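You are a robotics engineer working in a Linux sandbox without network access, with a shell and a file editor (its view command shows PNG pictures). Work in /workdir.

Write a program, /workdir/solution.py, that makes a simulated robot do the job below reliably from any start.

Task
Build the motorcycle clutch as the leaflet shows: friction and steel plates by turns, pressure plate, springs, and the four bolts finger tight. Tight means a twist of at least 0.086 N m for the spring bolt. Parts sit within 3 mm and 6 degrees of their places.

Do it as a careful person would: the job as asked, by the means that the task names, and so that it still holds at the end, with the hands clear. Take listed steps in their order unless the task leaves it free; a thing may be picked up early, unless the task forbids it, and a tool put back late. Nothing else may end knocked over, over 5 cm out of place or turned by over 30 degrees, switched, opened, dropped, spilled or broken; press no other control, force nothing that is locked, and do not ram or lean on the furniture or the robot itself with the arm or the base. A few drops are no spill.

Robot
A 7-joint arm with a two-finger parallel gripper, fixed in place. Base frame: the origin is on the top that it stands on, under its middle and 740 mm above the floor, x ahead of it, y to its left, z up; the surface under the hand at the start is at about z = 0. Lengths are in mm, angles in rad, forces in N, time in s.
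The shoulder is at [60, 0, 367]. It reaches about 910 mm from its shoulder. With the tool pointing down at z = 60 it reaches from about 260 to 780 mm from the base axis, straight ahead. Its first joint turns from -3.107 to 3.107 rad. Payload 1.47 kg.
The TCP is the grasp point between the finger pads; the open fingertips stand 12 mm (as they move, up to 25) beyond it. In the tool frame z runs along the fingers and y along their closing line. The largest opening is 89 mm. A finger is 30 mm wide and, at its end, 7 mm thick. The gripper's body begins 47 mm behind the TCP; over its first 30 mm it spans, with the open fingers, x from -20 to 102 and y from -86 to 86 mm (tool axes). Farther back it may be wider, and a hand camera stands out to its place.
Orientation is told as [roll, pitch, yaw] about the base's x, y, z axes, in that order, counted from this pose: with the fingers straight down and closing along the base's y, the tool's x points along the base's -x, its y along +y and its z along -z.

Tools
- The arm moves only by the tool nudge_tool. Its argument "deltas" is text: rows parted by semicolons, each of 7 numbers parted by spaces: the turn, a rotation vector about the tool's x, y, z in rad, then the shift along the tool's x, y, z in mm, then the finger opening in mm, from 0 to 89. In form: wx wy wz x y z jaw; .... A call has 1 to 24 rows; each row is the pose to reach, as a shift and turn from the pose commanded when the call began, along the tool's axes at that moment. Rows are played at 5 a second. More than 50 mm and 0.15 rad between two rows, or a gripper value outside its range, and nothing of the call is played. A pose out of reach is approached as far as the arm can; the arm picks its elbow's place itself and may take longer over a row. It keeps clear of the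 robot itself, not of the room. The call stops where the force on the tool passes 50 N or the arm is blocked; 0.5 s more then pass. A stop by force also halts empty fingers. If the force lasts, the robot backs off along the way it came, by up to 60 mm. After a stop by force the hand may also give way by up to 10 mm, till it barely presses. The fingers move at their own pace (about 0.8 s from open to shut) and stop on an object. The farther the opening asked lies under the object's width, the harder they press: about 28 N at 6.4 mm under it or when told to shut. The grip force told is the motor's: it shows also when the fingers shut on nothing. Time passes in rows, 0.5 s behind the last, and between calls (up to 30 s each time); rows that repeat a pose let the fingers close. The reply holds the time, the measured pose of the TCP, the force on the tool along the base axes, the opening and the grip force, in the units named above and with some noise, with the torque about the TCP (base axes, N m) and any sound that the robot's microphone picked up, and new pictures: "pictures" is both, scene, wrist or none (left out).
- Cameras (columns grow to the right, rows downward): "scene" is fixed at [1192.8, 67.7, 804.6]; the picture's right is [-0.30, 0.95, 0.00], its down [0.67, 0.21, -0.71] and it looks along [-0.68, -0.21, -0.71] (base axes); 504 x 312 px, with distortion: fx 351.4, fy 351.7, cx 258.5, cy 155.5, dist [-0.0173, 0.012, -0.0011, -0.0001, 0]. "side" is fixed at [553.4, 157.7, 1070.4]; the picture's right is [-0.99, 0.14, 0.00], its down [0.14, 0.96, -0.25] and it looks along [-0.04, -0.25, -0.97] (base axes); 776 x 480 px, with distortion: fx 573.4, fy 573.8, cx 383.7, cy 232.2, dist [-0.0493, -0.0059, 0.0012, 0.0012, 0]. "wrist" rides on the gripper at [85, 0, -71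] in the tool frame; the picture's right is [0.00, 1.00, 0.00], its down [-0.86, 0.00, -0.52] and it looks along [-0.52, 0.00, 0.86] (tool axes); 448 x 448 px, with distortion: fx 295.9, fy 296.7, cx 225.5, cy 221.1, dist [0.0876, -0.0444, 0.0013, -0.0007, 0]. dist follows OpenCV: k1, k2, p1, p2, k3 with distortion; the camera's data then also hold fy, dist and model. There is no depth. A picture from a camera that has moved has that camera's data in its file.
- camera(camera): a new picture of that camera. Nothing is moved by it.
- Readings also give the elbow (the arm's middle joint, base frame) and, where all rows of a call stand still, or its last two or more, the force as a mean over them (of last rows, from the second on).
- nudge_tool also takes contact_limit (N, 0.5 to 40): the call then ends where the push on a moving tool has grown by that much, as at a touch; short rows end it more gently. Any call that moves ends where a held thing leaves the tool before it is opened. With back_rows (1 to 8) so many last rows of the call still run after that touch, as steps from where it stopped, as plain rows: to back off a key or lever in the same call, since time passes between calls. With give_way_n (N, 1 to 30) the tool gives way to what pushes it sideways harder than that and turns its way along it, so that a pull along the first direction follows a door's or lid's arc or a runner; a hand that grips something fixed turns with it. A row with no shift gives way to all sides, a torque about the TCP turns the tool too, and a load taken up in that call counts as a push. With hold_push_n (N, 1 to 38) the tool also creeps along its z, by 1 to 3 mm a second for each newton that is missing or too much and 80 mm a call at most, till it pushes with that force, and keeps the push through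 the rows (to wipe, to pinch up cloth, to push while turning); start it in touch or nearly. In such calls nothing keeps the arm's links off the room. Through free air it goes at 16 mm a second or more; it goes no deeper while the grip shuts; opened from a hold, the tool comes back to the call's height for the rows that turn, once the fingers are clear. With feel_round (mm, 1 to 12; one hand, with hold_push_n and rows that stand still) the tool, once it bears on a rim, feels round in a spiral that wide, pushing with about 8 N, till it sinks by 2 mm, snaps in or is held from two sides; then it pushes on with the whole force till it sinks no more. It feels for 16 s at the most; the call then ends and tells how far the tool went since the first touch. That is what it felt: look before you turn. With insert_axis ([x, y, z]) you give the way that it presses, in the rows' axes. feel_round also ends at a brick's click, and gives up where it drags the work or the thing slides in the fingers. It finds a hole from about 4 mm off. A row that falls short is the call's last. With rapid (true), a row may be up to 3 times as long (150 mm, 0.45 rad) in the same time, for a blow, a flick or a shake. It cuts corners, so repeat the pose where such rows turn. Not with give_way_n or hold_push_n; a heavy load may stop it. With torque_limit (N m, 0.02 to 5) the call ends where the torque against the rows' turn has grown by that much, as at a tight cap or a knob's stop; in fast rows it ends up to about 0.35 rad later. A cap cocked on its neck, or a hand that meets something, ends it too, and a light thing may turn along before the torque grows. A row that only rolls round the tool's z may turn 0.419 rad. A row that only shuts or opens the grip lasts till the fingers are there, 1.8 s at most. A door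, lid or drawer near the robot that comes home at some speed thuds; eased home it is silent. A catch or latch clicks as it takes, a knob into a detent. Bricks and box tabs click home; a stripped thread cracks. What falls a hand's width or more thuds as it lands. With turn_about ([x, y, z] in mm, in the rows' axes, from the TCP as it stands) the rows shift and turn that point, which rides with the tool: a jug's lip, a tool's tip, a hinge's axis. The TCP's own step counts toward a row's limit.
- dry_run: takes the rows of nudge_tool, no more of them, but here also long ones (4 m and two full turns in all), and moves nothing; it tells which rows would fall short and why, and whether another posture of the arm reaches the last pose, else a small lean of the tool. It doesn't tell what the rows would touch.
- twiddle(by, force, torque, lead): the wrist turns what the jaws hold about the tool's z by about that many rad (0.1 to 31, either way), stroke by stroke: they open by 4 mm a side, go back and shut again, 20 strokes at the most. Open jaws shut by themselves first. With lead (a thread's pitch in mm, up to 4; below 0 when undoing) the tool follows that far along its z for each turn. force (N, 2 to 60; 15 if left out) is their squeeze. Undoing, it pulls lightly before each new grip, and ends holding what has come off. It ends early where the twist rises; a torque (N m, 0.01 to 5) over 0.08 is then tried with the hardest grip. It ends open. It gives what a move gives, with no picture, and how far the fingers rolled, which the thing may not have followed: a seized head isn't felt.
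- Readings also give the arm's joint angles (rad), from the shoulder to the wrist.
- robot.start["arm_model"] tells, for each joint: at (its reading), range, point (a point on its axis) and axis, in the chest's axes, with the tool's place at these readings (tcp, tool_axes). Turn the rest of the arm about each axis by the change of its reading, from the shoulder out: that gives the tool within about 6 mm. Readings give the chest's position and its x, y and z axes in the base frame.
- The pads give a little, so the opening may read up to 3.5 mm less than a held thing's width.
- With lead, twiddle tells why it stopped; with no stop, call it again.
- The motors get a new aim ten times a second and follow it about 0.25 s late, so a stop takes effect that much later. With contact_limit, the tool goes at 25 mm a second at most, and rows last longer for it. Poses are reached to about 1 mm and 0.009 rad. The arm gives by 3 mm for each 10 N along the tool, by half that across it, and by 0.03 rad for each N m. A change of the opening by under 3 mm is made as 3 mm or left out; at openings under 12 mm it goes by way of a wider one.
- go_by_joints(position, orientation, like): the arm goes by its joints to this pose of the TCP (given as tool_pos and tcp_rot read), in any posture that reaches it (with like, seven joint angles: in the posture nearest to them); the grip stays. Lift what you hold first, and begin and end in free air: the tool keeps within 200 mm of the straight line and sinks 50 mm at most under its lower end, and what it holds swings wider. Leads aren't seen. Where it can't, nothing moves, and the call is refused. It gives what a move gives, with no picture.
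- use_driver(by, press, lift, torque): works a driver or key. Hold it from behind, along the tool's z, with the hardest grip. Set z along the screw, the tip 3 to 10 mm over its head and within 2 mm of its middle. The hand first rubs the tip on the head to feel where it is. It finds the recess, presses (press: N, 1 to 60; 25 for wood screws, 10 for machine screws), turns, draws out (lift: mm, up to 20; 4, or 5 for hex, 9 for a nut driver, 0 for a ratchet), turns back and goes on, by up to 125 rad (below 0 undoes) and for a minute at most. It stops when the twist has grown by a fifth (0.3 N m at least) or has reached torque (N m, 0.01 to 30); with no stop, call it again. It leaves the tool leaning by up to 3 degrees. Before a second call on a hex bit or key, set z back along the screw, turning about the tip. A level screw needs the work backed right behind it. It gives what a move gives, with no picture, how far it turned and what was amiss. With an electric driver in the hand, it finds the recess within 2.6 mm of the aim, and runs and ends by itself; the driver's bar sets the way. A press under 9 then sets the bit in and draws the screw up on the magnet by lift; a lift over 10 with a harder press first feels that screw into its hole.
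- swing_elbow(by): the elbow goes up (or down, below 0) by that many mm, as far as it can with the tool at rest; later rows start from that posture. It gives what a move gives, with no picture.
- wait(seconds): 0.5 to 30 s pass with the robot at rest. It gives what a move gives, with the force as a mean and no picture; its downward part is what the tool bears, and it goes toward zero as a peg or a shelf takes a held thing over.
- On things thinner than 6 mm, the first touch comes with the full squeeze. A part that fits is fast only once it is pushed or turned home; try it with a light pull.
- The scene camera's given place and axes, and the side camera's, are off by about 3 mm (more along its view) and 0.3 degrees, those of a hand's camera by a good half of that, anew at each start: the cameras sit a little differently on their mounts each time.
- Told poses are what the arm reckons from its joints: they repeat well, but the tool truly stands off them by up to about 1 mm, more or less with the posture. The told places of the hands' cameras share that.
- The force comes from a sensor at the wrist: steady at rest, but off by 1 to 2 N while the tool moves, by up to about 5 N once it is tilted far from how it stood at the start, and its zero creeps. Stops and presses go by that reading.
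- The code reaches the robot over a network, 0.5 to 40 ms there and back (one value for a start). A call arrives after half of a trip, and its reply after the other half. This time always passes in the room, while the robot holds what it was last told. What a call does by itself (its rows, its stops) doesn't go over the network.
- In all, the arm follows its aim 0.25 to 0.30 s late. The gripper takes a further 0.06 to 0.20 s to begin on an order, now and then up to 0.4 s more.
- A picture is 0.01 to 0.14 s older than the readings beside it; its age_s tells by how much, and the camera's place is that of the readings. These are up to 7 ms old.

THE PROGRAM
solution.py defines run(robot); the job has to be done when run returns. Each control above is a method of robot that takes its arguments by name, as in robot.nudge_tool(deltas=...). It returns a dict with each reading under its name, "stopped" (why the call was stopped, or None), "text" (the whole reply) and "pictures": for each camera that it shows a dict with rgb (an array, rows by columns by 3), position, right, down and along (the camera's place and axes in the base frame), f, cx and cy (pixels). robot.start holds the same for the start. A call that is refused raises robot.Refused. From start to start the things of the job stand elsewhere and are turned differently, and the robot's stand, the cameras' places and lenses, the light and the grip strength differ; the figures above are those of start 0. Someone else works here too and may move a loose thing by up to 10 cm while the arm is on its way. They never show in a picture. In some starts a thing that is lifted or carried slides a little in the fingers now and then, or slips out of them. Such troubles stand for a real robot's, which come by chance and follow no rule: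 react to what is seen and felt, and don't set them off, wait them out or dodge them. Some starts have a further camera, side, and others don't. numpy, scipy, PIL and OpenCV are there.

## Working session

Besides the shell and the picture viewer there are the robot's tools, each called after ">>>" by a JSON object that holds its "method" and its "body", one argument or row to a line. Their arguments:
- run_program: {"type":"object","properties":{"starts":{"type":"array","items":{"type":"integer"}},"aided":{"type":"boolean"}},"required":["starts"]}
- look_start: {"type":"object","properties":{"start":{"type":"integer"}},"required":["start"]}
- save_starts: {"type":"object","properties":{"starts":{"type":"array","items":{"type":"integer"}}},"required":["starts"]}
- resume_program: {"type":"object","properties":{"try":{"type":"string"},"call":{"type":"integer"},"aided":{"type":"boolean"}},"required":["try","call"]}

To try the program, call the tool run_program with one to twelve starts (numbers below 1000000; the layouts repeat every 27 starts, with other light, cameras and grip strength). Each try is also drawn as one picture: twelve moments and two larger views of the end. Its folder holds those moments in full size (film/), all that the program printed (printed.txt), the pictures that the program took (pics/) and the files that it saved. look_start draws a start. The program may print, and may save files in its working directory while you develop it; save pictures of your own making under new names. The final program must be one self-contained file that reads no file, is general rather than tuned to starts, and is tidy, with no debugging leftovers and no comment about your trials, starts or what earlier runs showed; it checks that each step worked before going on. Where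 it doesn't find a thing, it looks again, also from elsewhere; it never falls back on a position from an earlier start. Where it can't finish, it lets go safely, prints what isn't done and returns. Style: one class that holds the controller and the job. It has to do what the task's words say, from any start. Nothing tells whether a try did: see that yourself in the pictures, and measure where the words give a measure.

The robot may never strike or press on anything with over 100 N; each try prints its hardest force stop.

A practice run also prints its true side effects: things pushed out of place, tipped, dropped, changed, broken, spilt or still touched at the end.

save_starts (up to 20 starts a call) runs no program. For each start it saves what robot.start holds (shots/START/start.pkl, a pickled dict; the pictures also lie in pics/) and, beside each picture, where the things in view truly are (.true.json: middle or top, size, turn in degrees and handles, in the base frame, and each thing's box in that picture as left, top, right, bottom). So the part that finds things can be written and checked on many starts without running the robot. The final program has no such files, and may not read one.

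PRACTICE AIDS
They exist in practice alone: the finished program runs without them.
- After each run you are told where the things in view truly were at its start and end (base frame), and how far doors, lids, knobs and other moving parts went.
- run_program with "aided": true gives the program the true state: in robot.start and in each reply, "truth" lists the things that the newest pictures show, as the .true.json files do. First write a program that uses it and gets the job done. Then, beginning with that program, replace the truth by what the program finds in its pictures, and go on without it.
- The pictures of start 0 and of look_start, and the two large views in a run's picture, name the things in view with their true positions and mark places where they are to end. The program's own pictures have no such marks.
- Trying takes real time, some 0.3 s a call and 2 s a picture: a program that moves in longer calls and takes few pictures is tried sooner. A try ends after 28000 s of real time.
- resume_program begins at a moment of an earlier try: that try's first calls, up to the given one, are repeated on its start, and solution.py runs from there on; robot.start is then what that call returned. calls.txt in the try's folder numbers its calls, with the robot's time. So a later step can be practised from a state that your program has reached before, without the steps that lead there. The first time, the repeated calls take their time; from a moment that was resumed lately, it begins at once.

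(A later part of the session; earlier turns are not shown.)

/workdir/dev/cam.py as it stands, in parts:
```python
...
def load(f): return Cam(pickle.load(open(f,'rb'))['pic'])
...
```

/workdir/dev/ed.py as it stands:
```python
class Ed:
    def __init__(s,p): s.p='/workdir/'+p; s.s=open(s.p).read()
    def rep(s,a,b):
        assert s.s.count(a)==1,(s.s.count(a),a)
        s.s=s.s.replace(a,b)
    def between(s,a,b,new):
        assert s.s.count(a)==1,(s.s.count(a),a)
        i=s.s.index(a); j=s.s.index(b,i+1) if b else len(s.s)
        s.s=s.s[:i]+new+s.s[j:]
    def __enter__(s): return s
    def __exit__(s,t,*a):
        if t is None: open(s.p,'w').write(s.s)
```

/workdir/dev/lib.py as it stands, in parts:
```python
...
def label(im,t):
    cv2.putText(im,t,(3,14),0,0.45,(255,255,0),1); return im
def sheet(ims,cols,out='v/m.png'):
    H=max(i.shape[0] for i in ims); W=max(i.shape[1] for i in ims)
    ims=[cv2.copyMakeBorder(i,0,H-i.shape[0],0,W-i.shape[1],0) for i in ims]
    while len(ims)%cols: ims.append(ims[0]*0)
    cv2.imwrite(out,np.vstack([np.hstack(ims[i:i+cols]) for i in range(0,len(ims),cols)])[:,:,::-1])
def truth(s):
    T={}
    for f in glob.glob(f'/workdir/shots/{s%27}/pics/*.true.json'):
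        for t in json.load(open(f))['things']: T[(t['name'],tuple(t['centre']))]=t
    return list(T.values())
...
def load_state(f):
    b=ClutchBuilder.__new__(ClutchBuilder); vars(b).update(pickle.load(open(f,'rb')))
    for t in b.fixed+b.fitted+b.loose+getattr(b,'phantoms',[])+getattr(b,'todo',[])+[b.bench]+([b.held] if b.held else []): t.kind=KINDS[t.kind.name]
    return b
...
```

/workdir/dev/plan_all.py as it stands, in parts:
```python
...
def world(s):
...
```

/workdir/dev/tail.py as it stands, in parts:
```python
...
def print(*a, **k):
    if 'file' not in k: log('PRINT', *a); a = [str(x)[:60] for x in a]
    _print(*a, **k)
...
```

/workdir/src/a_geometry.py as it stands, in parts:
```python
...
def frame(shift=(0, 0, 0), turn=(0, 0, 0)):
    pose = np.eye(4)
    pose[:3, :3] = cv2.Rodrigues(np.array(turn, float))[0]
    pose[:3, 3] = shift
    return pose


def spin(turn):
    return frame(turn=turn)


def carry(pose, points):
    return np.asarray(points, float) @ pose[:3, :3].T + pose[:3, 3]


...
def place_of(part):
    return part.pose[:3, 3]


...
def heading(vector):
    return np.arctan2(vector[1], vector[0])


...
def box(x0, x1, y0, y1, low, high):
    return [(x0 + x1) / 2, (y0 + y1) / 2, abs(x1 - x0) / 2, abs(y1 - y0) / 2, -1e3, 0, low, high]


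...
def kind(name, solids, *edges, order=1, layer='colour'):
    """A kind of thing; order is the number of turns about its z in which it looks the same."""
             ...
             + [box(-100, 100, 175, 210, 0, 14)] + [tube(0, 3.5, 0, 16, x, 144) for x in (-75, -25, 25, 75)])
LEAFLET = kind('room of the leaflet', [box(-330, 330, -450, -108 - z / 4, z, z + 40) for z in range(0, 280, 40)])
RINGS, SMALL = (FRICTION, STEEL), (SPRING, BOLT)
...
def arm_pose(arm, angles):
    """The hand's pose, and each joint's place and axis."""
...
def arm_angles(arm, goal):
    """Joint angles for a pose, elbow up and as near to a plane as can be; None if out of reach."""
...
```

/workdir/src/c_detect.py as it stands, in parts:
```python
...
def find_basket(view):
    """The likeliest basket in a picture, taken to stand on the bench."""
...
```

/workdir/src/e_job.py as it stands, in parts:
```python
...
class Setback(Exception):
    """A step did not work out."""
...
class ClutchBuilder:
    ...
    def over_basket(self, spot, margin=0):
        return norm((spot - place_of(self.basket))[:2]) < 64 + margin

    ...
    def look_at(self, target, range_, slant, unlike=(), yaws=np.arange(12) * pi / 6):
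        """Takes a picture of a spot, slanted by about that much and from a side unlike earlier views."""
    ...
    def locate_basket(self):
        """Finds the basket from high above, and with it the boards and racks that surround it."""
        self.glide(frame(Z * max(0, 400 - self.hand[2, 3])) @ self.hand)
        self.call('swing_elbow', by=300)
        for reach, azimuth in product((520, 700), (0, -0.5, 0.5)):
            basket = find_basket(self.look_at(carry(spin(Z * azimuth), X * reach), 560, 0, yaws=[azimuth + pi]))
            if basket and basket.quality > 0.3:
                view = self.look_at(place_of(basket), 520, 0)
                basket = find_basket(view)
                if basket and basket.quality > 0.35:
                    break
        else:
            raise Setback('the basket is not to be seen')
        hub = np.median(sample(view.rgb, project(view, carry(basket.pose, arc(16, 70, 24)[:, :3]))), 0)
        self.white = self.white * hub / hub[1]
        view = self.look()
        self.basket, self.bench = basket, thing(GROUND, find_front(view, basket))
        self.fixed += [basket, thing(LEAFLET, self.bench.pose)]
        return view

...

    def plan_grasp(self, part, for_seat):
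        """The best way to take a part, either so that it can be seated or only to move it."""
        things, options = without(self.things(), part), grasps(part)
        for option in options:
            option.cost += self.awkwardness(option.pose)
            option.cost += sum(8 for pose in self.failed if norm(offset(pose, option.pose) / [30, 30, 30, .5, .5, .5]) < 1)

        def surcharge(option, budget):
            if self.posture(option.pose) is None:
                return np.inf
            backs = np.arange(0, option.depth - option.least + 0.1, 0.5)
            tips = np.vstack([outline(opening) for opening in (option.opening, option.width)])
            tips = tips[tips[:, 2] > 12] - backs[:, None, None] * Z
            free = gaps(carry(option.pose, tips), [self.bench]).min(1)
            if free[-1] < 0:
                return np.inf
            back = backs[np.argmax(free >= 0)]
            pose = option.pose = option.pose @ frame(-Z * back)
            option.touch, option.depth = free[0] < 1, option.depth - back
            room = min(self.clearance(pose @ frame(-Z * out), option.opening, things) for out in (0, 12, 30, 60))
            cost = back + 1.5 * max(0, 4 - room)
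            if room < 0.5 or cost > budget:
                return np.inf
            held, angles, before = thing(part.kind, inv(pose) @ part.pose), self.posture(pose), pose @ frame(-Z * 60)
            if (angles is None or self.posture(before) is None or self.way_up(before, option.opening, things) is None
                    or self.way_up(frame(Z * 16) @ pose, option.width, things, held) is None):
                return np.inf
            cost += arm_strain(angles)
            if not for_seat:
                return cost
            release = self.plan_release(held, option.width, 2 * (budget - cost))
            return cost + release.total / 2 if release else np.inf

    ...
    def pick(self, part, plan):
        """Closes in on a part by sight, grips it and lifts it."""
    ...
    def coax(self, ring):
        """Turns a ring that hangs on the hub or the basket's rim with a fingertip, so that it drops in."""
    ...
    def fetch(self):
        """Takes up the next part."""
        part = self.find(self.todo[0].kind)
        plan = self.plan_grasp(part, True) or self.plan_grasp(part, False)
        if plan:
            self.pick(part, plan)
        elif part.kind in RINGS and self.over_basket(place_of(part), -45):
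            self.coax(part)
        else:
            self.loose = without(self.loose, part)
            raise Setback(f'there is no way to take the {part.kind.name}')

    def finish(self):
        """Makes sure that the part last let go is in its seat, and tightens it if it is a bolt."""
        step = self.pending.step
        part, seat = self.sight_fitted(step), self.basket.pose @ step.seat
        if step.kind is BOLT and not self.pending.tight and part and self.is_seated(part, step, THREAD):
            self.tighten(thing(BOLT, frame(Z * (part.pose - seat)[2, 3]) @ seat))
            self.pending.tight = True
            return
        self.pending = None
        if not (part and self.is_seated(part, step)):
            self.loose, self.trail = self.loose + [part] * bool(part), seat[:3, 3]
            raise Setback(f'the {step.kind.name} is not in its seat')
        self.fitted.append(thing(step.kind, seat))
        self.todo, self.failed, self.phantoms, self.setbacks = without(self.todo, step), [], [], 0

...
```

View /workdir/start0/pics/000_scene.png

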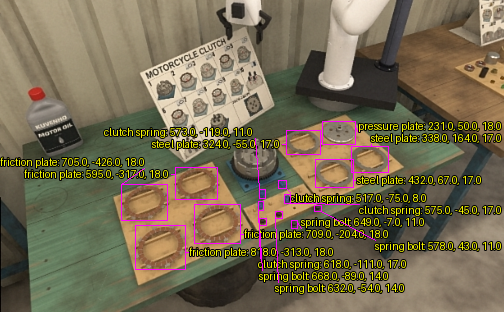

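```bash
cd /workdir; cat > dev/t26.py <<'E'
exec(open('/workdir/dev/lib.py').read())
b=load_state(sorted(glob.glob('runs/036*/state*.pkl'))[0])
B=inv(b.bench.pose)
print('base in bench',carry(B,[0,0,0]),'shoulder',carry(B,b.arm.points[0]),'x axis',B[:3,0])
for pos,rot in (([210.1,66.8,267.3],[-0.002,0.306,1.557]),([216.6, 75.3, 267.8],[0.004, 0.307, 1.552]),([203.16,65.15,260.6],[-0.002,0.306,1.557])):
    T=frame(pos); T[:3,:3]=Rotation.from_euler('xyz',rot).as_matrix()*[-1,1,-1]
    a=arm_angles(b.arm,T); print(a); J=arm_pose(b.arm,a)[1]; print(J[[2,3,4,5]]); print(carry(B,J)[[2,3,4,5]])
print(b.arm.points,b.arm.at,b.arm.limits)
# all layouts: base in bench frame
for s in range(27):
    T=truth(s)
    if not T: continue
    bk=[t for t in T if 'basket' in t['name']]
    if not bk: print(s,'no basket',set(t['name'] for t in T)); continue
    c=np.array(bk[0]['centre'],float); bo=np.mean([t['centre'] for t in T if 'bolt' in t['name']],0)
    fr=np.mean([t['centre'] for t in T if 'friction' in t['name']],0)
    a=np.radians(bk[0]['turn']) if 'turn' in bk[0] else 0
    P=max((frame(c*[1,1,0],Z*(a+k*pi/2)) for k in range(4)),key=lambda P:carry(inv(P),bo)[1])
    print(s,c,np.round(np.degrees(heading(P[:3,0]))),carry(inv(P),[0,0,0]),carry(inv(P),[60,0,0]))
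E
python3 dev/t26.py
```

```text
base in bench [-409.61 -267.47   -0.18] shoulder [-366.98 -225.11  366.92] x axis [0.71 0.71 0.  ]
[ 0.7  -0.98  0.04  2.93 -0.2   1.4   2.36]
[[-126.49 -157.26  529.56]
 [-105.56 -136.98  573.25]
 [ 156.19   90.64  518.76]
 [ 156.19   90.64  518.76]]
[[-387.47 -468.07  529.38]
 [-387.08 -438.93  573.06]
 [-363.58  -92.86  518.58]
 [-363.58  -92.86  518.58]]
[ 0.7  -0.92  0.04  2.9  -0.2   1.37  2.37]
[[-117.01 -150.49  545.77]
 [ -93.87 -128.33  587.38]
 [ 165.2    98.84  519.82]
 [ 165.2    98.84  519.82]]
[[-385.58 -456.58  545.59]
 [-384.95 -424.54  587.2 ]
 [-363.03  -80.68  519.63]
 [-363.03  -80.68  519.63]]
[ 0.72 -1.01  0.04  2.96 -0.19  1.41  2.37]
[[-127.19 -163.8   522.14]
 [-107.66 -143.99  566.68]
 [ 150.09   88.17  512.32]
 [ 150.09   88.17  512.32]]
[[-383.33 -473.19  521.95]
 [-383.59 -445.36  566.49]
 [-366.14  -98.91  512.13]
 [-366.14  -98.91  512.13]]
[[  60.1   -0.3  367.1]
 [  60.1   -0.3  367.1]
 [  10.7   66.8  648. ]
 [  44.2   29.2  662.9]
 [ 274.2 -234.3  632. ]
 [ 274.2 -234.3  632. ]
 [ 323.9 -291.9  535. ]] [-0.94 -0.29  0.09  2.17  0.03  1.26  2.28] [[-3.05 -2.02 -3.05 -0.05 -3.05 -1.66 -3.05]
 [ 3.05  2.06  3.05  3.16  3.05  3.11  3.05]]
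0 no basket {'spring bolt', 'friction plate', 'clutch spring', 'steel plate', 'pressure plate'}
1 no basket {'spring bolt', 'friction plate', 'clutch spring', 'steel plate', 'pressure plate'}
2 no basket {'spring bolt', 'friction plate', 'clutch spring', 'steel plate', 'pressure plate'}
3 no basket {'spring bolt', 'friction plate', 'clutch spring', 'steel plate', 'pressure plate'}
4 no basket {'spring bolt', 'friction plate', 'clutch spring', 'steel plate', 'pressure plate'}
5 no basket {'spring bolt', 'friction plate', 'clutch spring', 'steel plate', 'pressure plate'}
6 no basket {'spring bolt', 'friction plate', 'clutch spring', 'steel plate', 'pressure plate'}
7 no basket {'spring bolt', 'friction plate', 'clutch spring', 'steel plate', 'pressure plate'}
8 no basket {'spring bolt', 'friction plate', 'clutch spring', 'steel plate', 'pressure plate'}
9 no basket {'spring bolt', 'friction plate', 'clutch spring', 'steel plate', 'pressure plate'}
10 no basket {'spring bolt', 'friction plate', 'clutch spring', 'steel plate', 'pressure plate'}
11 no basket {'spring bolt', 'friction plate', 'clutch spring', 'steel plate', 'pressure plate'}
12 no basket {'spring bolt', 'friction plate', 'clutch spring', 'steel plate', 'pressure plate'}
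13 no basket {'spring bolt', 'friction plate', 'clutch spring', 'steel plate', 'pressure plate'}
14 no basket {'spring bolt', 'friction plate', 'clutch spring', 'steel plate', 'pressure plate'}
15 no basket {'spring bolt', 'friction plate', 'clutch spring', 'steel plate', 'pressure plate'}
16 no basket {'spring bolt', 'friction plate', 'clutch spring', 'steel plate', 'pressure plate'}
17 no basket {'spring bolt', 'friction plate', 'clutch spring', 'steel plate', 'pressure plate'}
18 no basket {'spring bolt', 'friction plate', 'clutch spring', 'steel plate', 'pressure plate'}
19 no basket {'spring bolt', 'friction plate', 'clutch spring', 'steel plate', 'pressure plate'}
20 no basket {'spring bolt', 'friction plate', 'clutch spring', 'steel plate', 'pressure plate'}
21 no basket {'spring bolt', 'friction plate', 'clutch spring', 'steel plate', 'pressure plate'}
22 no basket {'spring bolt', 'friction plate', 'clutch spring', 'steel plate', 'pressure plate'}
23 no basket {'spring bolt', 'friction plate', 'clutch spring', 'steel plate', 'pressure plate'}
24 no basket {'spring bolt', 'friction plate', 'clutch spring', 'steel plate', 'pressure plate'}
25 no basket {'spring bolt', 'friction plate', 'clutch spring', 'steel plate', 'pressure plate'}
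26 no basket {'spring bolt', 'friction plate', 'clutch spring', 'steel plate', 'pressure plate'}
```

```bash
cd /workdir; cat dev/plan_all.py; ls shots | head -40; ls shots/5 shots/5/pics
```

```text
import sys
exec(open('/workdir/dev/lib.py').read())
def world(s):
    d=pickle.load(open(f'/workdir/shots/{s}/start.pkl','rb'))
    class Rb: start=d
    b=ClutchBuilder(Rb); T=truth(s)
    fr=[t for t in T if t['name']=='friction plate']
    yaw=np.radians(np.median([t['yaw'] for t in fr]))
    mid=np.mean([t['centre'] for t in fr],0)*[1,1,0]
    st=np.mean([t['centre'] for t in T if t['name'] in('steel plate','pressure plate')],0)*[1,1,0]
    sm=np.mean([t['centre'] for t in T if 'spring' in t['name']],0)*[1,1,0]
    st=np.mean([t['centre'] for t in T if t['name'] in('steel plate',)],0)*[1,1,0]; c=mid
    for k in range(4):
        B=frame(c,Z*(yaw+k*pi/2))
        if B[:3,0]@(mid-st)>400: break
    B=B@frame([-262.5,-60,0]); b.bench=thing(GROUND,B); b.basket=thing(BASKET,B.copy()); b.fixed+=[b.basket,thing(LEAFLET,B),thing(RACKS,B)]
    for t in T:
        k=KINDS[{'clutch spring':'spring','spring bolt':'bolt'}.get(t['name'],t['name'])]
        c=np.array(t['centre'])
        if k is FRICTION: c[2]=17.5
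        if k is PRESSURE: c[2]=15.5
        if k is BOLT and t['tilt']>90: c[2]=8.8
        a=np.radians(t['yaw'])+pi/2*(k is SPRING)
        if k is BOLT and t['tilt']>90: a=heading(B[:3,1])+.1
        p=thing(k,frame(c,Z*a)@spin(Y*np.radians(t['tilt']))); b.loose.append(p)
    return b
if __name__=='__main__':
  for s in map(int,sys.argv[1:]):
    b=world(s); out=[]
    for k,seat in STEPS:
        site=b.basket.pose@seat
        parts=[p for p in b.loose if p.kind is k]
        if not parts: out.append(k.name+' MISSING'); continue
        part=parts[0]; t=time.process_time()
        plan=b.plan_grasp(part,seat); t=time.process_time()-t
        if plan is None: pl=b.plan_grasp(part); out.append('RELOC '+str(pl and '%.0f lean%.0f d%.1f w%d'%(pl.total,np.degrees(tilt(pl.pose)),pl.depth,pl.width)))
        if plan is None or plan.total>12 or t>8 or tilt(part.pose)>.3: out.append('%s r%.0f t%.0f: %s %.0fs'%(k.name[:3],norm(part.pose[:2,3]),np.degrees(tilt(part.pose)),plan and '%.0f lean%.0f d%.1f'%(plan.total,np.degrees(tilt(plan.pose)),plan.depth),t))
        b.loose=[p for p in b.loose if p is not part]; b.fitted.append(thing(k,site))
    print(s,'basket r%.0f'%norm(b.basket.pose[:2,3]),' | '.join(out),flush=True)
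0
1
10
11
12
13
14
15
16
17
18
19
2
20
21
22
23
24
25
26
3
4
5
6
7
8
9
shots/5:
pics
start.pkl

shots/5/pics:
000_scene.json
000_scene.png
000_scene.true.json
000_side.json
000_side.png
000_side.true.json
000_wrist.json
000_wrist.png
000_wrist.true.json
```

```bash
cd /workdir; cat > dev/t26.py <<'E'
__name__='x'
exec(open('/workdir/dev/plan_all.py').read())
ims=[]
for s in range(27):
    b=world(s); B=inv(b.bench.pose); d=pickle.load(open(f'/workdir/shots/{s}/start.pkl','rb'))
    print(s,'base',carry(B,[0,0,0])[:2].round(),'x dir %.0f'%np.degrees(heading(B[:3,0])),'elbow',carry(B,d['elbow']).round(),'hand',carry(B,d['tool_pos']).round(), 'j2 %.2f'%d['joint angles'][1])
    ims.append(label(d['pictures']['scene']['rgb'].copy(),str(s)))
sheet([cv2.resize(i,None,fx=.62,fy=.62,interpolation=cv2.INTER_AREA) for i in ims],5)
E
python3 dev/t26.py
```

```text
0 base [-460. -217.] x dir 45 elbow [-491. -141.  653.] hand [-104. -275.  296.] j2 -0.45
1 base [540. 133.] x dir -135 elbow [474.  91. 664.] hand [ 73. 134. 291.] j2 -0.10
2 base [-460. -217.] x dir 45 elbow [-295. -342.  581.] hand [-144.   57.  331.] j2 -0.85
3 base [-510.  -17.] x dir 0 elbow [-404.   34.  657.] hand [-130.  358.  365.] j2 0.06
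4 base [-510. -117.] x dir 0 elbow [-355.   96.  552.] hand [ -56. -208.  302.] j2 -0.95
5 base [-460. -168.] x dir 45 elbow [-499.   65.  582.] hand [-75.  89. 364.] j2 -0.83
6 base [-510. -117.] x dir 0 elbow [-462. -122.  664.] hand [-262.  249.  360.] j2 -0.21
7 base [-410. -217.] x dir 45 elbow [-222. -292.  598.] hand [-118.  121.  328.] j2 -0.74
8 base [540. 133.] x dir -180 elbow [497. 245. 642.] hand [165. -22. 375.] j2 -0.53
9 base [-460. -217.] x dir 45 elbow [-490. -146.  654.] hand [ -96. -241.  285.] j2 -0.44
10 base [-460. -167.] x dir 45 elbow [-480.   93.  560.] hand [-56.  58. 294.] j2 -0.91
11 base [-510. -117.] x dir 0 elbow [-419.  -62.  658.] hand [-220.  300.  313.] j2 0.04
12 base [-458. -217.] x dir 45 elbow [-434. -166.  664.] hand [ -18. -190.  332.] j2 -0.24
13 base [-510. -117.] x dir 0 elbow [-396.  -74.  657.] hand [-78. 197. 330.] j2 0.06
14 base [-511. -117.] x dir 0 elbow [-380. -277.  608.] hand [  4. -95. 330.] j2 0.64
15 base [-510. -117.] x dir 0 elbow [-498. -149.  659.] hand [-217.  158.  324.] j2 -0.37
16 base [-510. -117.] x dir 0 elbow [-403.  -92.  660.] hand [-49.  95. 278.] j2 0.00
17 base [-410. -217.] x dir 45 elbow [-430. -163.  658.] hand [  -5. -185.  376.] j2 -0.39
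18 base [-510. -117.] x dir 0 elbow [-429.  -59.  658.] hand [-294.  345.  382.] j2 0.03
19 base [-460. -217.] x dir 45 elbow [-345. -289.  632.] hand [-304.  136.  388.] j2 -0.62
20 base [-410. -267.] x dir 45 elbow [-363. -158.  657.] hand [-343.  263.  347.] j2 0.05
21 base [-510. -117.] x dir 0 elbow [-480. -151.  661.] hand [-287.  204.  288.] j2 -0.33
22 base [-510.  -17.] x dir 0 elbow [-463. -241.  563.] hand [-93. -30. 337.] j2 -0.94
23 base [-510. -117.] x dir 0 elbow [-460. -125.  664.] hand [-328.  256.  290.] j2 -0.21
24 base [-460. -217.] x dir 45 elbow [-261. -284.  595.] hand [-223.  141.  356.] j2 -0.78
25 base [-510.  -17.] x dir 0 elbow [-341.  184.  558.] hand [ -63. -139.  291.] j2 -0.92
26 base [-507. -117.] x dir 0 elbow [-475. -134.  663.] hand [-197.  177.  331.] j2 -0.28
```

View /workdir/v/m.png

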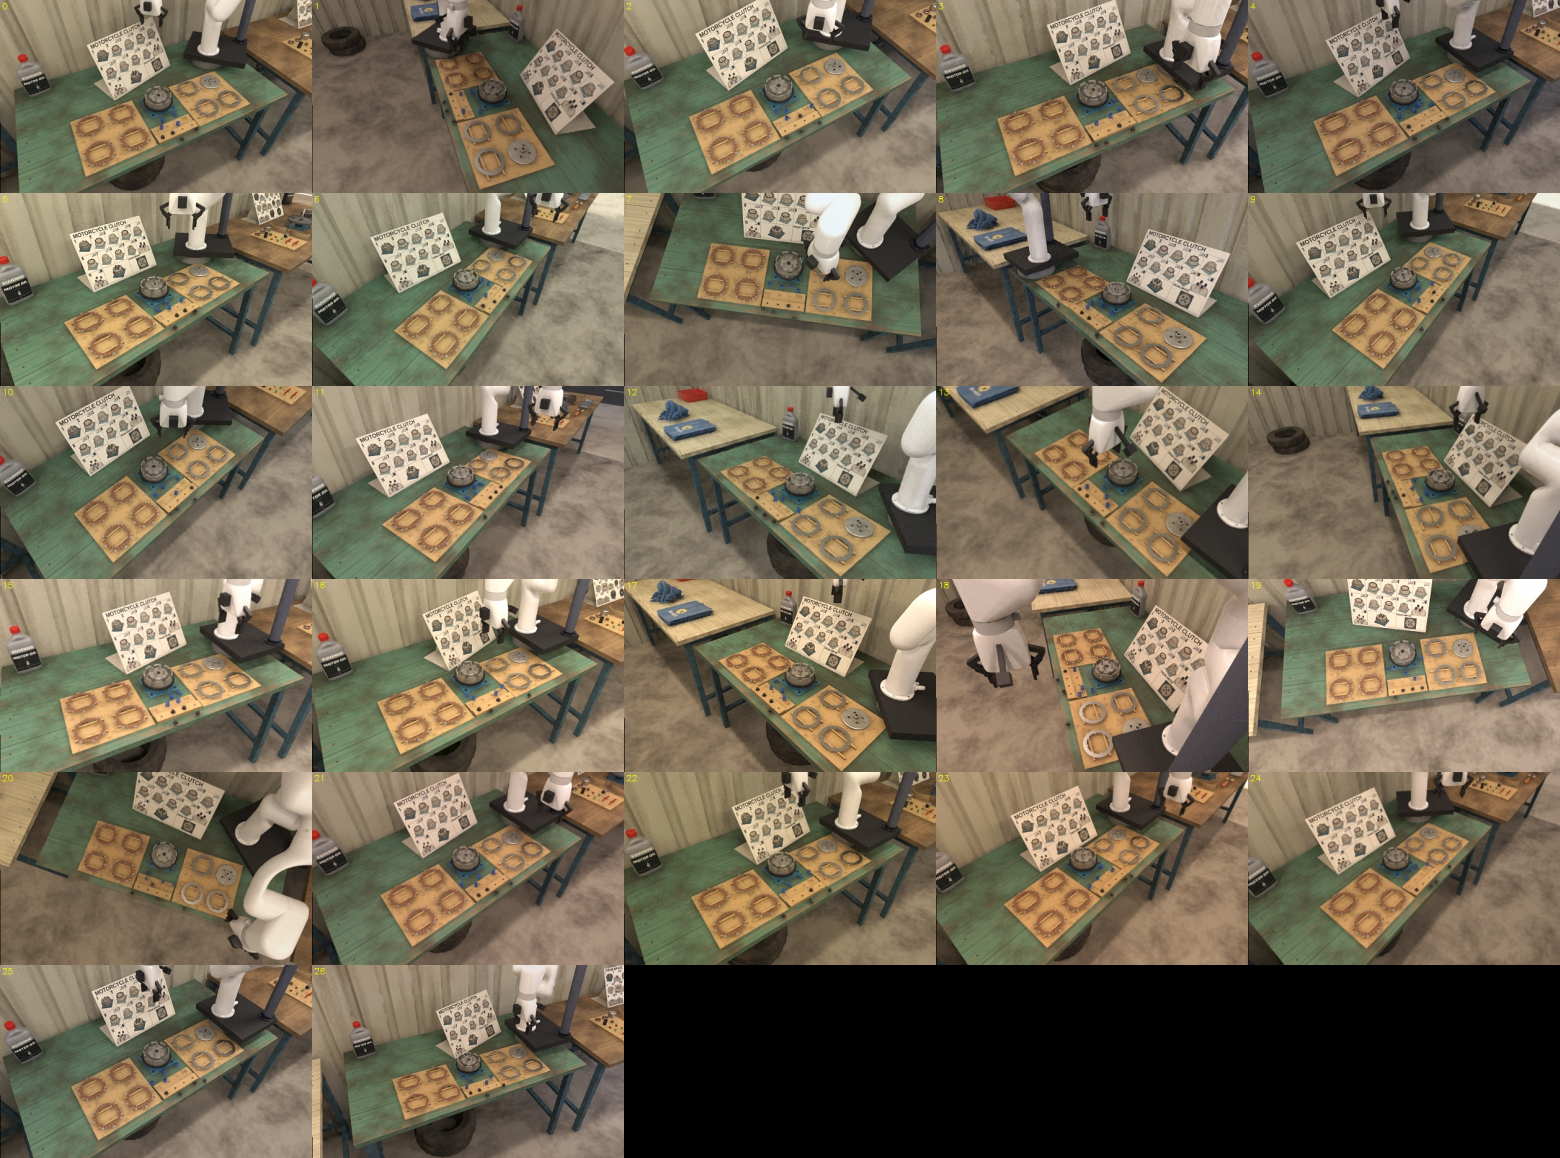

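```bash
cd /workdir; rm -f dev/hook.py; cat > /tmp/p.py <<'E'
exec(open('/workdir/dev/ed.py').read())
with Ed('src/a_geometry.py') as e:
    e.rep("""LEAFLET = kind('room of the leaflet', [box(-330, 330, -450, -108 - z / 4, z, z + 40) for z in range(0, 280, 40)])""",
"""LEAFLET = kind('leaflet and the wall behind it', [box(-900, 900, -900, -460, 0, 1200)]
               + [box(-330, 330, -460, -108 - z / 4, z, z + 40) for z in range(0, 280, 40)])""")
with Ed('src/e_job.py') as e:
    e.rep("""        for reach, azimuth in product((520, 700), (0, -0.5, 0.5)):
            basket = find_basket(self.look_at(carry(spin(Z * azimuth), X * reach), 560, 0, yaws=[azimuth + pi]))
""","""        for range_, azimuth in product((560, 480), (0, -0.5, 0.5)):
            basket = find_basket(self.look_at(carry(spin(Z * azimuth), X * 520), range_, 0, yaws=[azimuth + pi]))
""")
    e.rep("def plan_grasp(self, part, for_seat):","def plan_grasp(self, part, for_seat, least_room=0.5):")
    e.rep("if room < 0.5 or cost > budget:","if room < least_room or cost > budget:")
    e.between("        plan = self.plan_grasp(part, True) or","    def finish(self):",'''        plan = self.plan_grasp(part, True) or self.plan_grasp(part, False)
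        if not plan and part.kind in RINGS and self.over_basket(place_of(part), -45):
            self.coax(part)
            return
        plan = plan or self.plan_grasp(part, False, least_room=-2)
        if not plan:
            part.quality = -1
            raise Setback(f'there is no way to take the {part.kind.name}')
        self.pick(part, plan)

''')
E
python3 /tmp/p.py; dev/mk; grep -n "def gaps" -A10 src/a_geometry.py | head -3
```

```text
125:def gaps(points, things):
126-    """Each point's distance from the nearest of the things; exact up to 20 mm."""
127-    least = np.full(points.shape[:-1], 20.0)
```

>>> {"method": "run_program", "body": {
  "starts": [54,55,57,58,59,62],
  "aided": true
}}

```text
start 54: the program ran to its end; ended at 1655 s after 755 calls; force stops 0; side effects: none; picture: runs/037_start54/film.png
truly, at the start (base frame, mm): friction plate middle [709.0, -204.0, 18.0], turned 135.0 degrees; steel plate middle [432.0, 67.0, 17.0], turned 133.0 degrees; friction plate middle [595.0, -317.0, 18.0], turned 135.0 degrees; steel plate middle [324.0, -55.0, 17.0], turned 134.0 degrees; friction plate middle [818.0, -313.0, 18.0], turned 135.0 degrees; steel plate middle [338.0, 164.0, 17.0], turned 139.0 degrees; friction plate middle [705.0, -426.0, 18.0], turned 135.0 degrees; pressure plate middle [231.0, 50.0, 18.0], turned 141.0 degrees; clutch spring middle [618.0, -111.0, 17.0], turned -125.0 degrees; clutch spring middle [573.0, -119.0, 11.0], turned 70.0 degrees; clutch spring middle [517.0, -75.0, 8.0], turned 135.0 degrees; clutch spring middle [575.0, -45.0, 17.0], turned -104.0 degrees; spring bolt middle [668.0, -89.0, 14.0], turned 135.0 degrees; spring bolt middle [632.0, -54.0, 14.0], turned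 135.0 degrees; spring bolt middle [649.0, -7.0, 11.0], turned 27.0 degrees; spring bolt middle [578.0, 43.0, 11.0], turned -160.0 degrees
truly, at the end (base frame, mm): friction plate middle [479.0, -171.0, 51.0], turned 45.0 degrees; steel plate middle [480.0, -172.0, 53.0], turned 45.0 degrees; friction plate middle [479.0, -172.0, 55.0], turned 45.0 degrees; steel plate middle [479.0, -171.0, 62.0], turned 45.0 degrees; friction plate middle [479.0, -172.0, 60.0], turned 44.0 degrees; steel plate middle [478.0, -172.0, 58.0], turned 45.0 degrees; friction plate middle [478.0, -172.0, 65.0], turned 45.0 degrees; pressure plate middle [479.0, -172.0, 78.0], turned 45.0 degrees; clutch spring middle [505.0, -172.0, 86.0], turned -109.0 degrees; clutch spring middle [478.0, -199.0, 86.0], turned 54.0 degrees; clutch spring middle [452.0, -172.0, 86.0], turned 23.0 degrees; clutch spring middle [479.0, -145.0, 86.0], turned -129.0 degrees; spring bolt middle [452.0, -172.0, 97.0], turned -158.0 degrees; spring bolt middle [506.0, -172.0, 97.0], turned -155.0 degrees; spring bolt middle [479.0, -199.0, 97.0], turned 19.0 degrees; spring bolt middle [479.0, -145.0, 97.0], turned -132.0 degrees
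The clutch is built.
fitted 16 real 1480

start 55: the program ran to its end; ended at 1430 s after 796 calls; force stops 0; side effects: none; picture: runs/037_start55/film.png
truly, at the start (base frame, mm): friction plate middle [246.0, -256.0, 18.0], turned -45.0 degrees; steel plate middle [508.0, -517.0, 17.0], turned -45.0 degrees; friction plate middle [359.0, -143.0, 18.0], turned -45.0 degrees; steel plate middle [610.0, -423.0, 17.0], turned -45.0 degrees; friction plate middle [137.0, -146.0, 18.0], turned -45.0 degrees; steel plate middle [611.0, -623.0, 17.0], turned -47.0 degrees; friction plate middle [250.0, -33.0, 18.0], turned -45.0 degrees; pressure plate middle [707.0, -524.0, 18.0], turned -38.0 degrees; clutch spring middle [370.0, -304.0, 11.0], turned 145.0 degrees; clutch spring middle [332.0, -347.0, 17.0], turned -61.0 degrees; clutch spring middle [469.0, -408.0, 11.0], turned -74.0 degrees; clutch spring middle [401.0, -445.0, 17.0], turned 82.0 degrees; spring bolt middle [287.0, -370.0, 14.0], turned -45.0 degrees; spring bolt middle [285.0, -426.0, 9.0], turned -133.0 degrees; spring bolt middle [328.0, -474.0, 11.0], turned -97.0 degrees; spring bolt middle [390.0, -515.0, 11.0], turned 161.0 degrees
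truly, at the end (base frame, mm): friction plate middle [477.0, -287.0, 51.0], turned 45.0 degrees; steel plate middle [475.0, -288.0, 53.0], turned 45.0 degrees; friction plate middle [476.0, -288.0, 55.0], turned 45.0 degrees; steel plate middle [476.0, -287.0, 62.0], turned -45.0 degrees; friction plate middle [476.0, -287.0, 60.0], turned 45.0 degrees; steel plate middle [475.0, -288.0, 58.0], turned 45.0 degrees; friction plate middle [476.0, -288.0, 65.0], turned 44.0 degrees; pressure plate middle [476.0, -288.0, 78.0], turned -46.0 degrees; clutch spring middle [476.0, -314.0, 86.0], turned 146.0 degrees; clutch spring middle [503.0, -288.0, 86.0], turned -46.0 degrees; clutch spring middle [475.0, -261.0, 86.0], turned 167.0 degrees; clutch spring middle [449.0, -288.0, 86.0], turned 131.0 degrees; spring bolt middle [503.0, -288.0, 97.0], turned 60.0 degrees; spring bolt middle [449.0, -288.0, 97.0], turned -139.0 degrees; spring bolt middle [300.0, -201.0, 16.0], turned -1.0 degrees; spring bolt middle [390.0, -515.0, 11.0], turned 161.0 degrees
Setback: the spring slipped out of the fingers.
Setback: the spring has to be taken anew.
Setback: it found no way there; nothing moved.
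Setback: it found no way there; nothing moved.
Setback: the spring has to be taken anew.
Setback: the bolt slipped out of the fingers.
Setback: the bolt has to be taken anew.
Setback: there is no place to look from.
Setback: there is no place to look from.
Setback: there is no place to look from.
Setback: there is no place to look from.
Setback: there is no place to look from.
Setback: there is no place to look from.
Not fitted: bolt, bolt
fitted 14 real 1248

start 57: the program ran to its end; ended at 1602 s after 765 calls; force stops 0; side effects: none; picture: runs/037_start57/film.png
truly, at the start (base frame, mm): friction plate middle [695.0, 157.0, 18.0], turned -180.0 degrees; steel plate middle [313.0, 158.0, 17.0], turned -176.0 degrees; friction plate middle [695.0, -3.0, 18.0], turned -180.0 degrees; steel plate middle [325.0, -3.0, 17.0], turned -180.0 degrees; friction plate middle [850.0, 157.0, 18.0], turned -180.0 degrees; steel plate middle [170.0, 157.0, 17.0], turned -180.0 degrees; friction plate middle [850.0, -3.0, 18.0], turned -180.0 degrees; pressure plate middle [189.0, -8.0, 18.0], turned -174.0 degrees; clutch spring middle [563.0, 154.0, 17.0], turned -59.0 degrees; clutch spring middle [491.0, 146.0, 17.0], turned -93.0 degrees; clutch spring middle [432.0, 124.0, 11.0], turned 49.0 degrees; clutch spring middle [426.0, 67.0, 8.0], turned -92.0 degrees; spring bolt middle [572.0, 257.0, 11.0], turned 99.0 degrees; spring bolt middle [611.0, 250.0, 11.0], turned 59.0 degrees; spring bolt middle [485.0, 209.0, 14.0], turned -180.0 degrees; spring bolt middle [445.0, 251.0, 11.0], turned 50.0 degrees
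truly, at the end (base frame, mm): friction plate middle [510.0, 18.0, 51.0], turned 90.0 degrees; steel plate middle [509.0, 17.0, 53.0], turned 90.0 degrees; friction plate middle [511.0, 16.0, 65.0], turned 90.0 degrees; steel plate middle [510.0, 17.0, 62.0], turned 90.0 degrees; friction plate middle [511.0, 18.0, 55.0], turned 90.0 degrees; steel plate middle [510.0, 18.0, 58.0], turned 180.0 degrees; friction plate middle [510.0, 18.0, 60.0], turned 90.0 degrees; pressure plate middle [510.0, 17.0, 78.0], turned 179.0 degrees; clutch spring middle [530.0, -3.0, 86.0], turned -72.0 degrees; clutch spring middle [491.0, -2.0, 86.0], turned 161.0 degrees; clutch spring middle [529.0, 35.0, 86.0], turned 35.0 degrees; clutch spring middle [491.0, 36.0, 86.0], turned 49.0 degrees; spring bolt middle [529.0, 36.0, 97.0], turned -113.0 degrees; spring bolt middle [491.0, -2.0, 97.0], turned 71.0 degrees; spring bolt middle [491.0, 36.0, 97.0], turned -174.0 degrees; spring bolt middle [529.0, -2.0, 97.0], turned 46.0 degrees
Setback: the steel plate slipped out of the fingers.
The clutch is built.
fitted 16 real 1397

start 58: the program ran to its end; ended at 1697 s after 787 calls; force stops 0; side effects: none; picture: runs/037_start58/film.png
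truly, at the start (base frame, mm): friction plate middle [695.0, 257.0, 18.0], turned 180.0 degrees; steel plate middle [319.0, 265.0, 17.0], turned 179.0 degrees; friction plate middle [695.0, 97.0, 18.0], turned 180.0 degrees; steel plate middle [325.0, 97.0, 17.0], turned 180.0 degrees; friction plate middle [850.0, 257.0, 18.0], turned 180.0 degrees; steel plate middle [167.0, 258.0, 17.0], turned 179.0 degrees; friction plate middle [850.0, 97.0, 18.0], turned 180.0 degrees; pressure plate middle [193.0, 123.0, 18.0], turned 175.0 degrees; clutch spring middle [589.0, 208.0, 8.0], turned -22.0 degrees; clutch spring middle [513.0, 213.0, 8.0], turned -14.0 degrees; clutch spring middle [478.0, 200.0, 11.0], turned -89.0 degrees; clutch spring middle [424.0, 226.0, 8.0], turned -90.0 degrees; spring bolt middle [589.0, 287.0, 17.0], turned 79.0 degrees; spring bolt middle [599.0, 347.0, 11.0], turned 1.0 degrees; spring bolt middle [477.0, 351.0, 9.0], turned -92.0 degrees; spring bolt middle [420.0, 340.0, 11.0], turned -180.0 degrees
truly, at the end (base frame, mm): friction plate middle [510.0, 117.0, 51.0], turned 90.0 degrees; steel plate middle [510.0, 116.0, 58.0], turned 90.0 degrees; friction plate middle [510.0, 117.0, 65.0], turned 90.0 degrees; steel plate middle [510.0, 117.0, 62.0], turned 91.0 degrees; friction plate middle [510.0, 116.0, 55.0], turned 90.0 degrees; steel plate middle [511.0, 116.0, 53.0], turned 90.0 degrees; friction plate middle [510.0, 117.0, 60.0], turned 90.0 degrees; pressure plate middle [510.0, 117.0, 78.0], turned -180.0 degrees; clutch spring middle [490.0, 97.0, 86.0], turned 0.0 degrees; clutch spring middle [490.0, 136.0, 86.0], turned -110.0 degrees; clutch spring middle [528.0, 98.0, 86.0], turned -177.0 degrees;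 clutch spring middle [529.0, 136.0, 86.0], turned 67.0 degrees; spring bolt middle [529.0, 136.0, 97.0], turned 139.0 degrees; spring bolt middle [491.0, 136.0, 97.0], turned -61.0 degrees; spring bolt middle [326.0, 178.0, 15.0], turned 119.0 degrees; spring bolt middle [491.0, 98.0, 97.0], turned -138.0 degrees
Setback: the bolt has to be taken anew.
Setback: there is no place to look from.
Setback: there is no place to look from.
Setback: there is no place to look from.
Setback: there is no place to look from.
Setback: there is no place to look from.
Setback: there is no place to look from.
Setback: there is no place to look from.
Setback: there is no place to look from.
Not fitted: bolt
fitted 15 real 1616

start 59: the program ran to its end; ended at 1708 s after 856 calls; force stops 0; side effects: none; picture: runs/037_start59/film.png
truly, at the start (base frame, mm): friction plate middle [673.0, -239.0, 18.0], turned 135.0 degrees; steel plate middle [412.0, 23.0, 17.0], turned 135.0 degrees; friction plate middle [562.0, -351.0, 18.0], turned 135.0 degrees; steel plate middle [298.0, -91.0, 17.0], turned 135.0 degrees; friction plate middle [783.0, -349.0, 18.0], turned 135.0 degrees; steel plate middle [321.0, 123.0, 17.0], turned 136.0 degrees; friction plate middle [670.0, -462.0, 18.0], turned 135.0 degrees; pressure plate middle [202.0, 22.0, 18.0], turned 131.0 degrees; clutch spring middle [557.0, -177.0, 8.0], turned -47.0 degrees; clutch spring middle [550.0, -125.0, 17.0], turned 133.0 degrees; clutch spring middle [484.0, -72.0, 17.0], turned -68.0 degrees; clutch spring middle [504.0, -140.0, 11.0], turned -57.0 degrees; spring bolt middle [668.0, -93.0, 11.0], turned 112.0 degrees; spring bolt middle [597.0, -89.0, 14.0], turned 135.0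 degrees; spring bolt middle [561.0, -54.0, 14.0], turned 135.0 degrees; spring bolt middle [557.0, -9.0, 11.0], turned -142.0 degrees
truly, at the end (base frame, mm): friction plate middle [443.0, -207.0, 51.0], turned 45.0 degrees; steel plate middle [444.0, -207.0, 53.0], turned 45.0 degrees; friction plate middle [444.0, -207.0, 60.0], turned 45.0 degrees; steel plate middle [444.0, -207.0, 62.0], turned 45.0 degrees; friction plate middle [444.0, -206.0, 55.0], turned 45.0 degrees; steel plate middle [443.0, -207.0, 58.0], turned 45.0 degrees; friction plate middle [444.0, -206.0, 65.0], turned 45.0 degrees; pressure plate middle [444.0, -207.0, 78.0], turned 45.0 degrees; clutch spring middle [471.0, -207.0, 86.0], turned 118.0 degrees; clutch spring middle [417.0, -207.0, 86.0], turned 114.0 degrees; clutch spring middle [444.0, -180.0, 86.0], turned -159.0 degrees; clutch spring middle [443.0, -234.0, 86.0], turned -137.0 degrees; spring bolt middle [443.0, -180.0, 97.0], turned 98.0 degrees; spring bolt middle [416.0, -207.0, 97.0], turned -125.0 degrees; spring bolt middle [470.0, -207.0, 97.0], turned -177.0 degrees; spring bolt middle [443.0, -234.0, 97.0], turned -157.0 degrees
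Setback: the pressure plate has moved.
Setback: the spring does not go in.
The clutch is built.
fitted 16 real 1481

start 62: the program ran to its end; ended at 1554 s after 738 calls; force stops 0; side effects: none; picture: runs/037_start62/film.png
truly, at the start (base frame, mm): friction plate middle [355.0, -7.0, 18.0], turned 0.0 degrees; steel plate middle [749.0, -11.0, 17.0], turned 2.0 degrees; friction plate middle [355.0, 153.0, 18.0], turned 0.0 degrees; steel plate middle [726.0, 159.0, 17.0], turned 3.0 degrees; friction plate middle [200.0, -7.0, 18.0], turned 0.0 degrees; steel plate middle [880.0, -7.0, 17.0], turned 0.0 degrees; friction plate middle [200.0, 153.0, 18.0], turned 0.0 degrees; pressure plate middle [881.0, 134.0, 18.0], turned 0.0 degrees; clutch spring middle [481.0, 31.0, 11.0], turned 149.0 degrees; clutch spring middle [502.0, -13.0, 17.0], turned -4.0 degrees; clutch spring middle [529.0, 48.0, 11.0], turned -116.0 degrees; clutch spring middle [603.0, 43.0, 11.0], turned 75.0 degrees; spring bolt middle [394.0, -105.0, 11.0], turned -117.0 degrees; spring bolt middle [515.0, -59.0, 14.0], turned 0.0 degrees; spring bolt middle [565.0, -59.0, 14.0], turned 0.0 degrees; spring bolt middle [660.0, -98.0, 11.0], turned -14.0 degrees
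truly, at the end (base frame, mm): friction plate middle [540.0, 132.0, 55.0], turned -90.0 degrees; steel plate middle [541.0, 133.0, 58.0], turned 90.0 degrees; friction plate middle [540.0, 132.0, 60.0], turned 90.0 degrees; steel plate middle [539.0, 132.0, 62.0], turned 90.0 degrees; friction plate middle [540.0, 132.0, 51.0], turned -90.0 degrees; steel plate middle [540.0, 133.0, 53.0], turned 90.0 degrees; friction plate middle [540.0, 133.0, 65.0], turned 90.0 degrees; pressure plate middle [540.0, 133.0, 78.0], turned 0.0 degrees; clutch spring middle [521.0, 114.0, 86.0], turned 165.0 degrees; clutch spring middle [559.0, 152.0, 86.0], turned 16.0 degrees; clutch spring middle [520.0, 152.0, 86.0], turned -15.0 degrees; clutch spring middle [559.0, 113.0, 86.0], turned 103.0 degrees; spring bolt middle [521.0, 152.0, 97.0], turned -70.0 degrees; spring bolt middle [559.0, 152.0, 97.0], turned 135.0 degrees; spring bolt middle [521.0, 114.0, 97.0], turned 109.0 degrees; spring bolt middle [559.0, 114.0, 97.0], turned 4.0 degrees
The clutch is built.
fitted 16 real 1388
```

```bash
cd /workdir; dev/lg 037_start55 200 | tail -42; echo; dev/lg 037_start58 200 | tail -34 | head -20
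```

```text
 698  1238  ===== bolt 14
 705  1250  inspect bol<327.9 -473.6 10.8|y23 t1.2>q0.37  
 705  1250  plan_grasp {cost=0.11 least=4 depth=7.00 width=14 opening=20 pose=<327.4 -474.0 39.9|y-247 t1.2> touch=False total=0.20}  
 723  1272  pick  [12.00 bol<0.4 -0.0 28.5|y-270 t0.4>q0.00 [-1.1  0.7  0.   1.9  0.   0.5  0.1]] 
 724  1273    measure_held bol<327.1 -474.1 27.3|y23 t1.1>q0.20 [bol<0.4 0.2 28.5|y-270 t0.3>q0.20 12.00 v147 true-est [-0.1  0.1 -0.3] tilt 1] 
 724  1273    plan_release {cost=0.19 step=step seat=<-19.1 19.1 97.0|y-75 t0.0> pose=<475.4 -314.5 125.2|y-210 t0.3> rise=6.50 total=0.19}  
 725  1275    * nudge_tool stopped in row 6: the held thing left the tool; the commande [384.6, -416.6, 156.5] F [0.6, 0.4, 0.0] w 0.0 
 725  1275  place RAISED Setback('the bolt slipped out of the fingers')
 725  1275  PRINT Setback: the bolt slipped out of the fingers.
 725  1275  ===== bolt 14
 732  1286  search_for  [bol<392.0 -518.4 5.6|y-134 t4.1>q0.33 bol<401.6 -439.4 16.4|y-39 t6.1>q0.45] 
 740  1298  inspect bol<401.7 -439.6 17.4|y-31 t3.2>q0.47  
 740  1298  plan_grasp   (12s)
 740  1298  plan_grasp {cost=2.57 least=1.50 depth=6.00 width=19 opening=25 pose=<405.6 -435.6 37.1|y45 t43.0> touch=False total=4.03}  
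 752  1330  pick  [18.80 bol<-9.0 0.0 18.5|y72 t39.5>q0.00 [-0.5  0.9 -0.2  1.7 -0.8  0.8  2.3]] 
 753  1331    measure_held bol<402.1 -439.6 33.3|y-30 t3.2>q0.29 [bol<-9.2 0.1 18.3|y72 t39.6>q0.29 18.80 v154 true-est [-0.1 -0.4 -1.3] tilt 180] 
 753  1331    plan_release   
 757  1339      * nudge_tool stopped in row 5: the force on the tool changed by as much a [306.3, -216.9, 35.2] F [0.6, 0.0, 0.6] w 18.8 
 760  1342    set_down  <307.3 -222.0 65.8|y-255 t31.6> 
 760  1342  place RAISED Setback('the bolt has to be taken anew')
 760  1342  PRINT Setback: the bolt has to be taken anew.
 760  1342  ===== bolt 14
 770  1356  inspect   
 796  1430  search_for  [bol<392.0 -518.4 5.6|y-134 t4.1>q0.33 bol<98.5 -58.1 7.9|y-28 t42.2>q0.33 bol<120.1 14.5 11.9|y15 t42.9>q0.29 bol<107.7 -40.8 3.5|y-269 t38.2>q0.28] (29s)
 796  1430  inspect RAISED Setback('there is no place to look from')
 796  1430  PRINT Setback: there is no place to look from.
 796  1430  ===== bolt 14
 796  1430  inspect RAISED Setback('there is no place to look from')
 796  1430  PRINT Setback: there is no place to look from.
 796  1430  ===== bolt 14
 796  1430  inspect RAISED Setback('there is no place to look from')
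 796  1430  PRINT Setback: there is no place to look from.
 796  1430  ===== bolt 14
 796  1430  inspect RAISED Setback('there is no place to look from')
 796  1430  PRINT Setback: there is no place to look from.
 796  1430  ===== bolt 14
 796  1430  inspect RAISED Setback('there is no place to look from')
 796  1430  PRINT Setback: there is no place to look from.
 796  1430  ===== bolt 14
 796  1430  inspect RAISED Setback('there is no place to look from')
 796  1430  PRINT Setback: there is no place to look from.
 796  1430  PRINT Not fitted: bolt, bolt

 681  1322    * twiddle  [491.3, 135.3, 128.9] F [0.9, 0.0, -0.1] w 19.1 {'fingers rolled': 13.003, 'strokes': 6}
 683  1372    * twiddle  [491.2, 135.4, 126.2] F [1.0, 0.0, 0.1] w 19.1 {'fingers rolled': 13.003, 'strokes': 6}
 685  1419    * twiddle the twist at the wrist rose to the torque asked for [491.2, 135.2, 124.6] F [0.8, 0.1, 0.0] w 19.1 {'fingers rolled': 10.716, 'strokes': 6}
 719  1452  tighten  [0.06 0.13 0.14 0.10 0.12 0.02 0.01 -0.04 0.13 0.14 -0.01 0.05 0.01 -0.05 0.13 0.10 0.13 0.04 0.00 -0.03 0.14 0.11 0.12 0.06] 
 723  1457  sight_fitted bol<491.5 135.6 96.9|y-0 t0.2>q0.46 v148 
 723  1457  ===== bolt 15
 730  1467  inspect   
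 743  1497  search_for  [bol<490.7 119.9 87.3|y-256 t10.7>q0.22] (13s)
 747  1512  inspect   (8s)
 787  1697  search_for  [bol<66.9 156.8 4.4|y-252 t48.4>q0.26] (105s)
 787  1697  inspect RAISED Setback('there is no place to look from')
 787  1697  PRINT Setback: there is no place to look from.
 787  1697  ===== bolt 15
 787  1697  inspect RAISED Setback('there is no place to look from')
 787  1697  PRINT Setback: there is no place to look from.
 787  1697  ===== bolt 15
 787  1697  inspect RAISED Setback('there is no place to look from')
 787  1697  PRINT Setback: there is no place to look from.
 787  1697  ===== bolt 15
 787  1697  inspect RAISED Setback('there is no place to look from')
```

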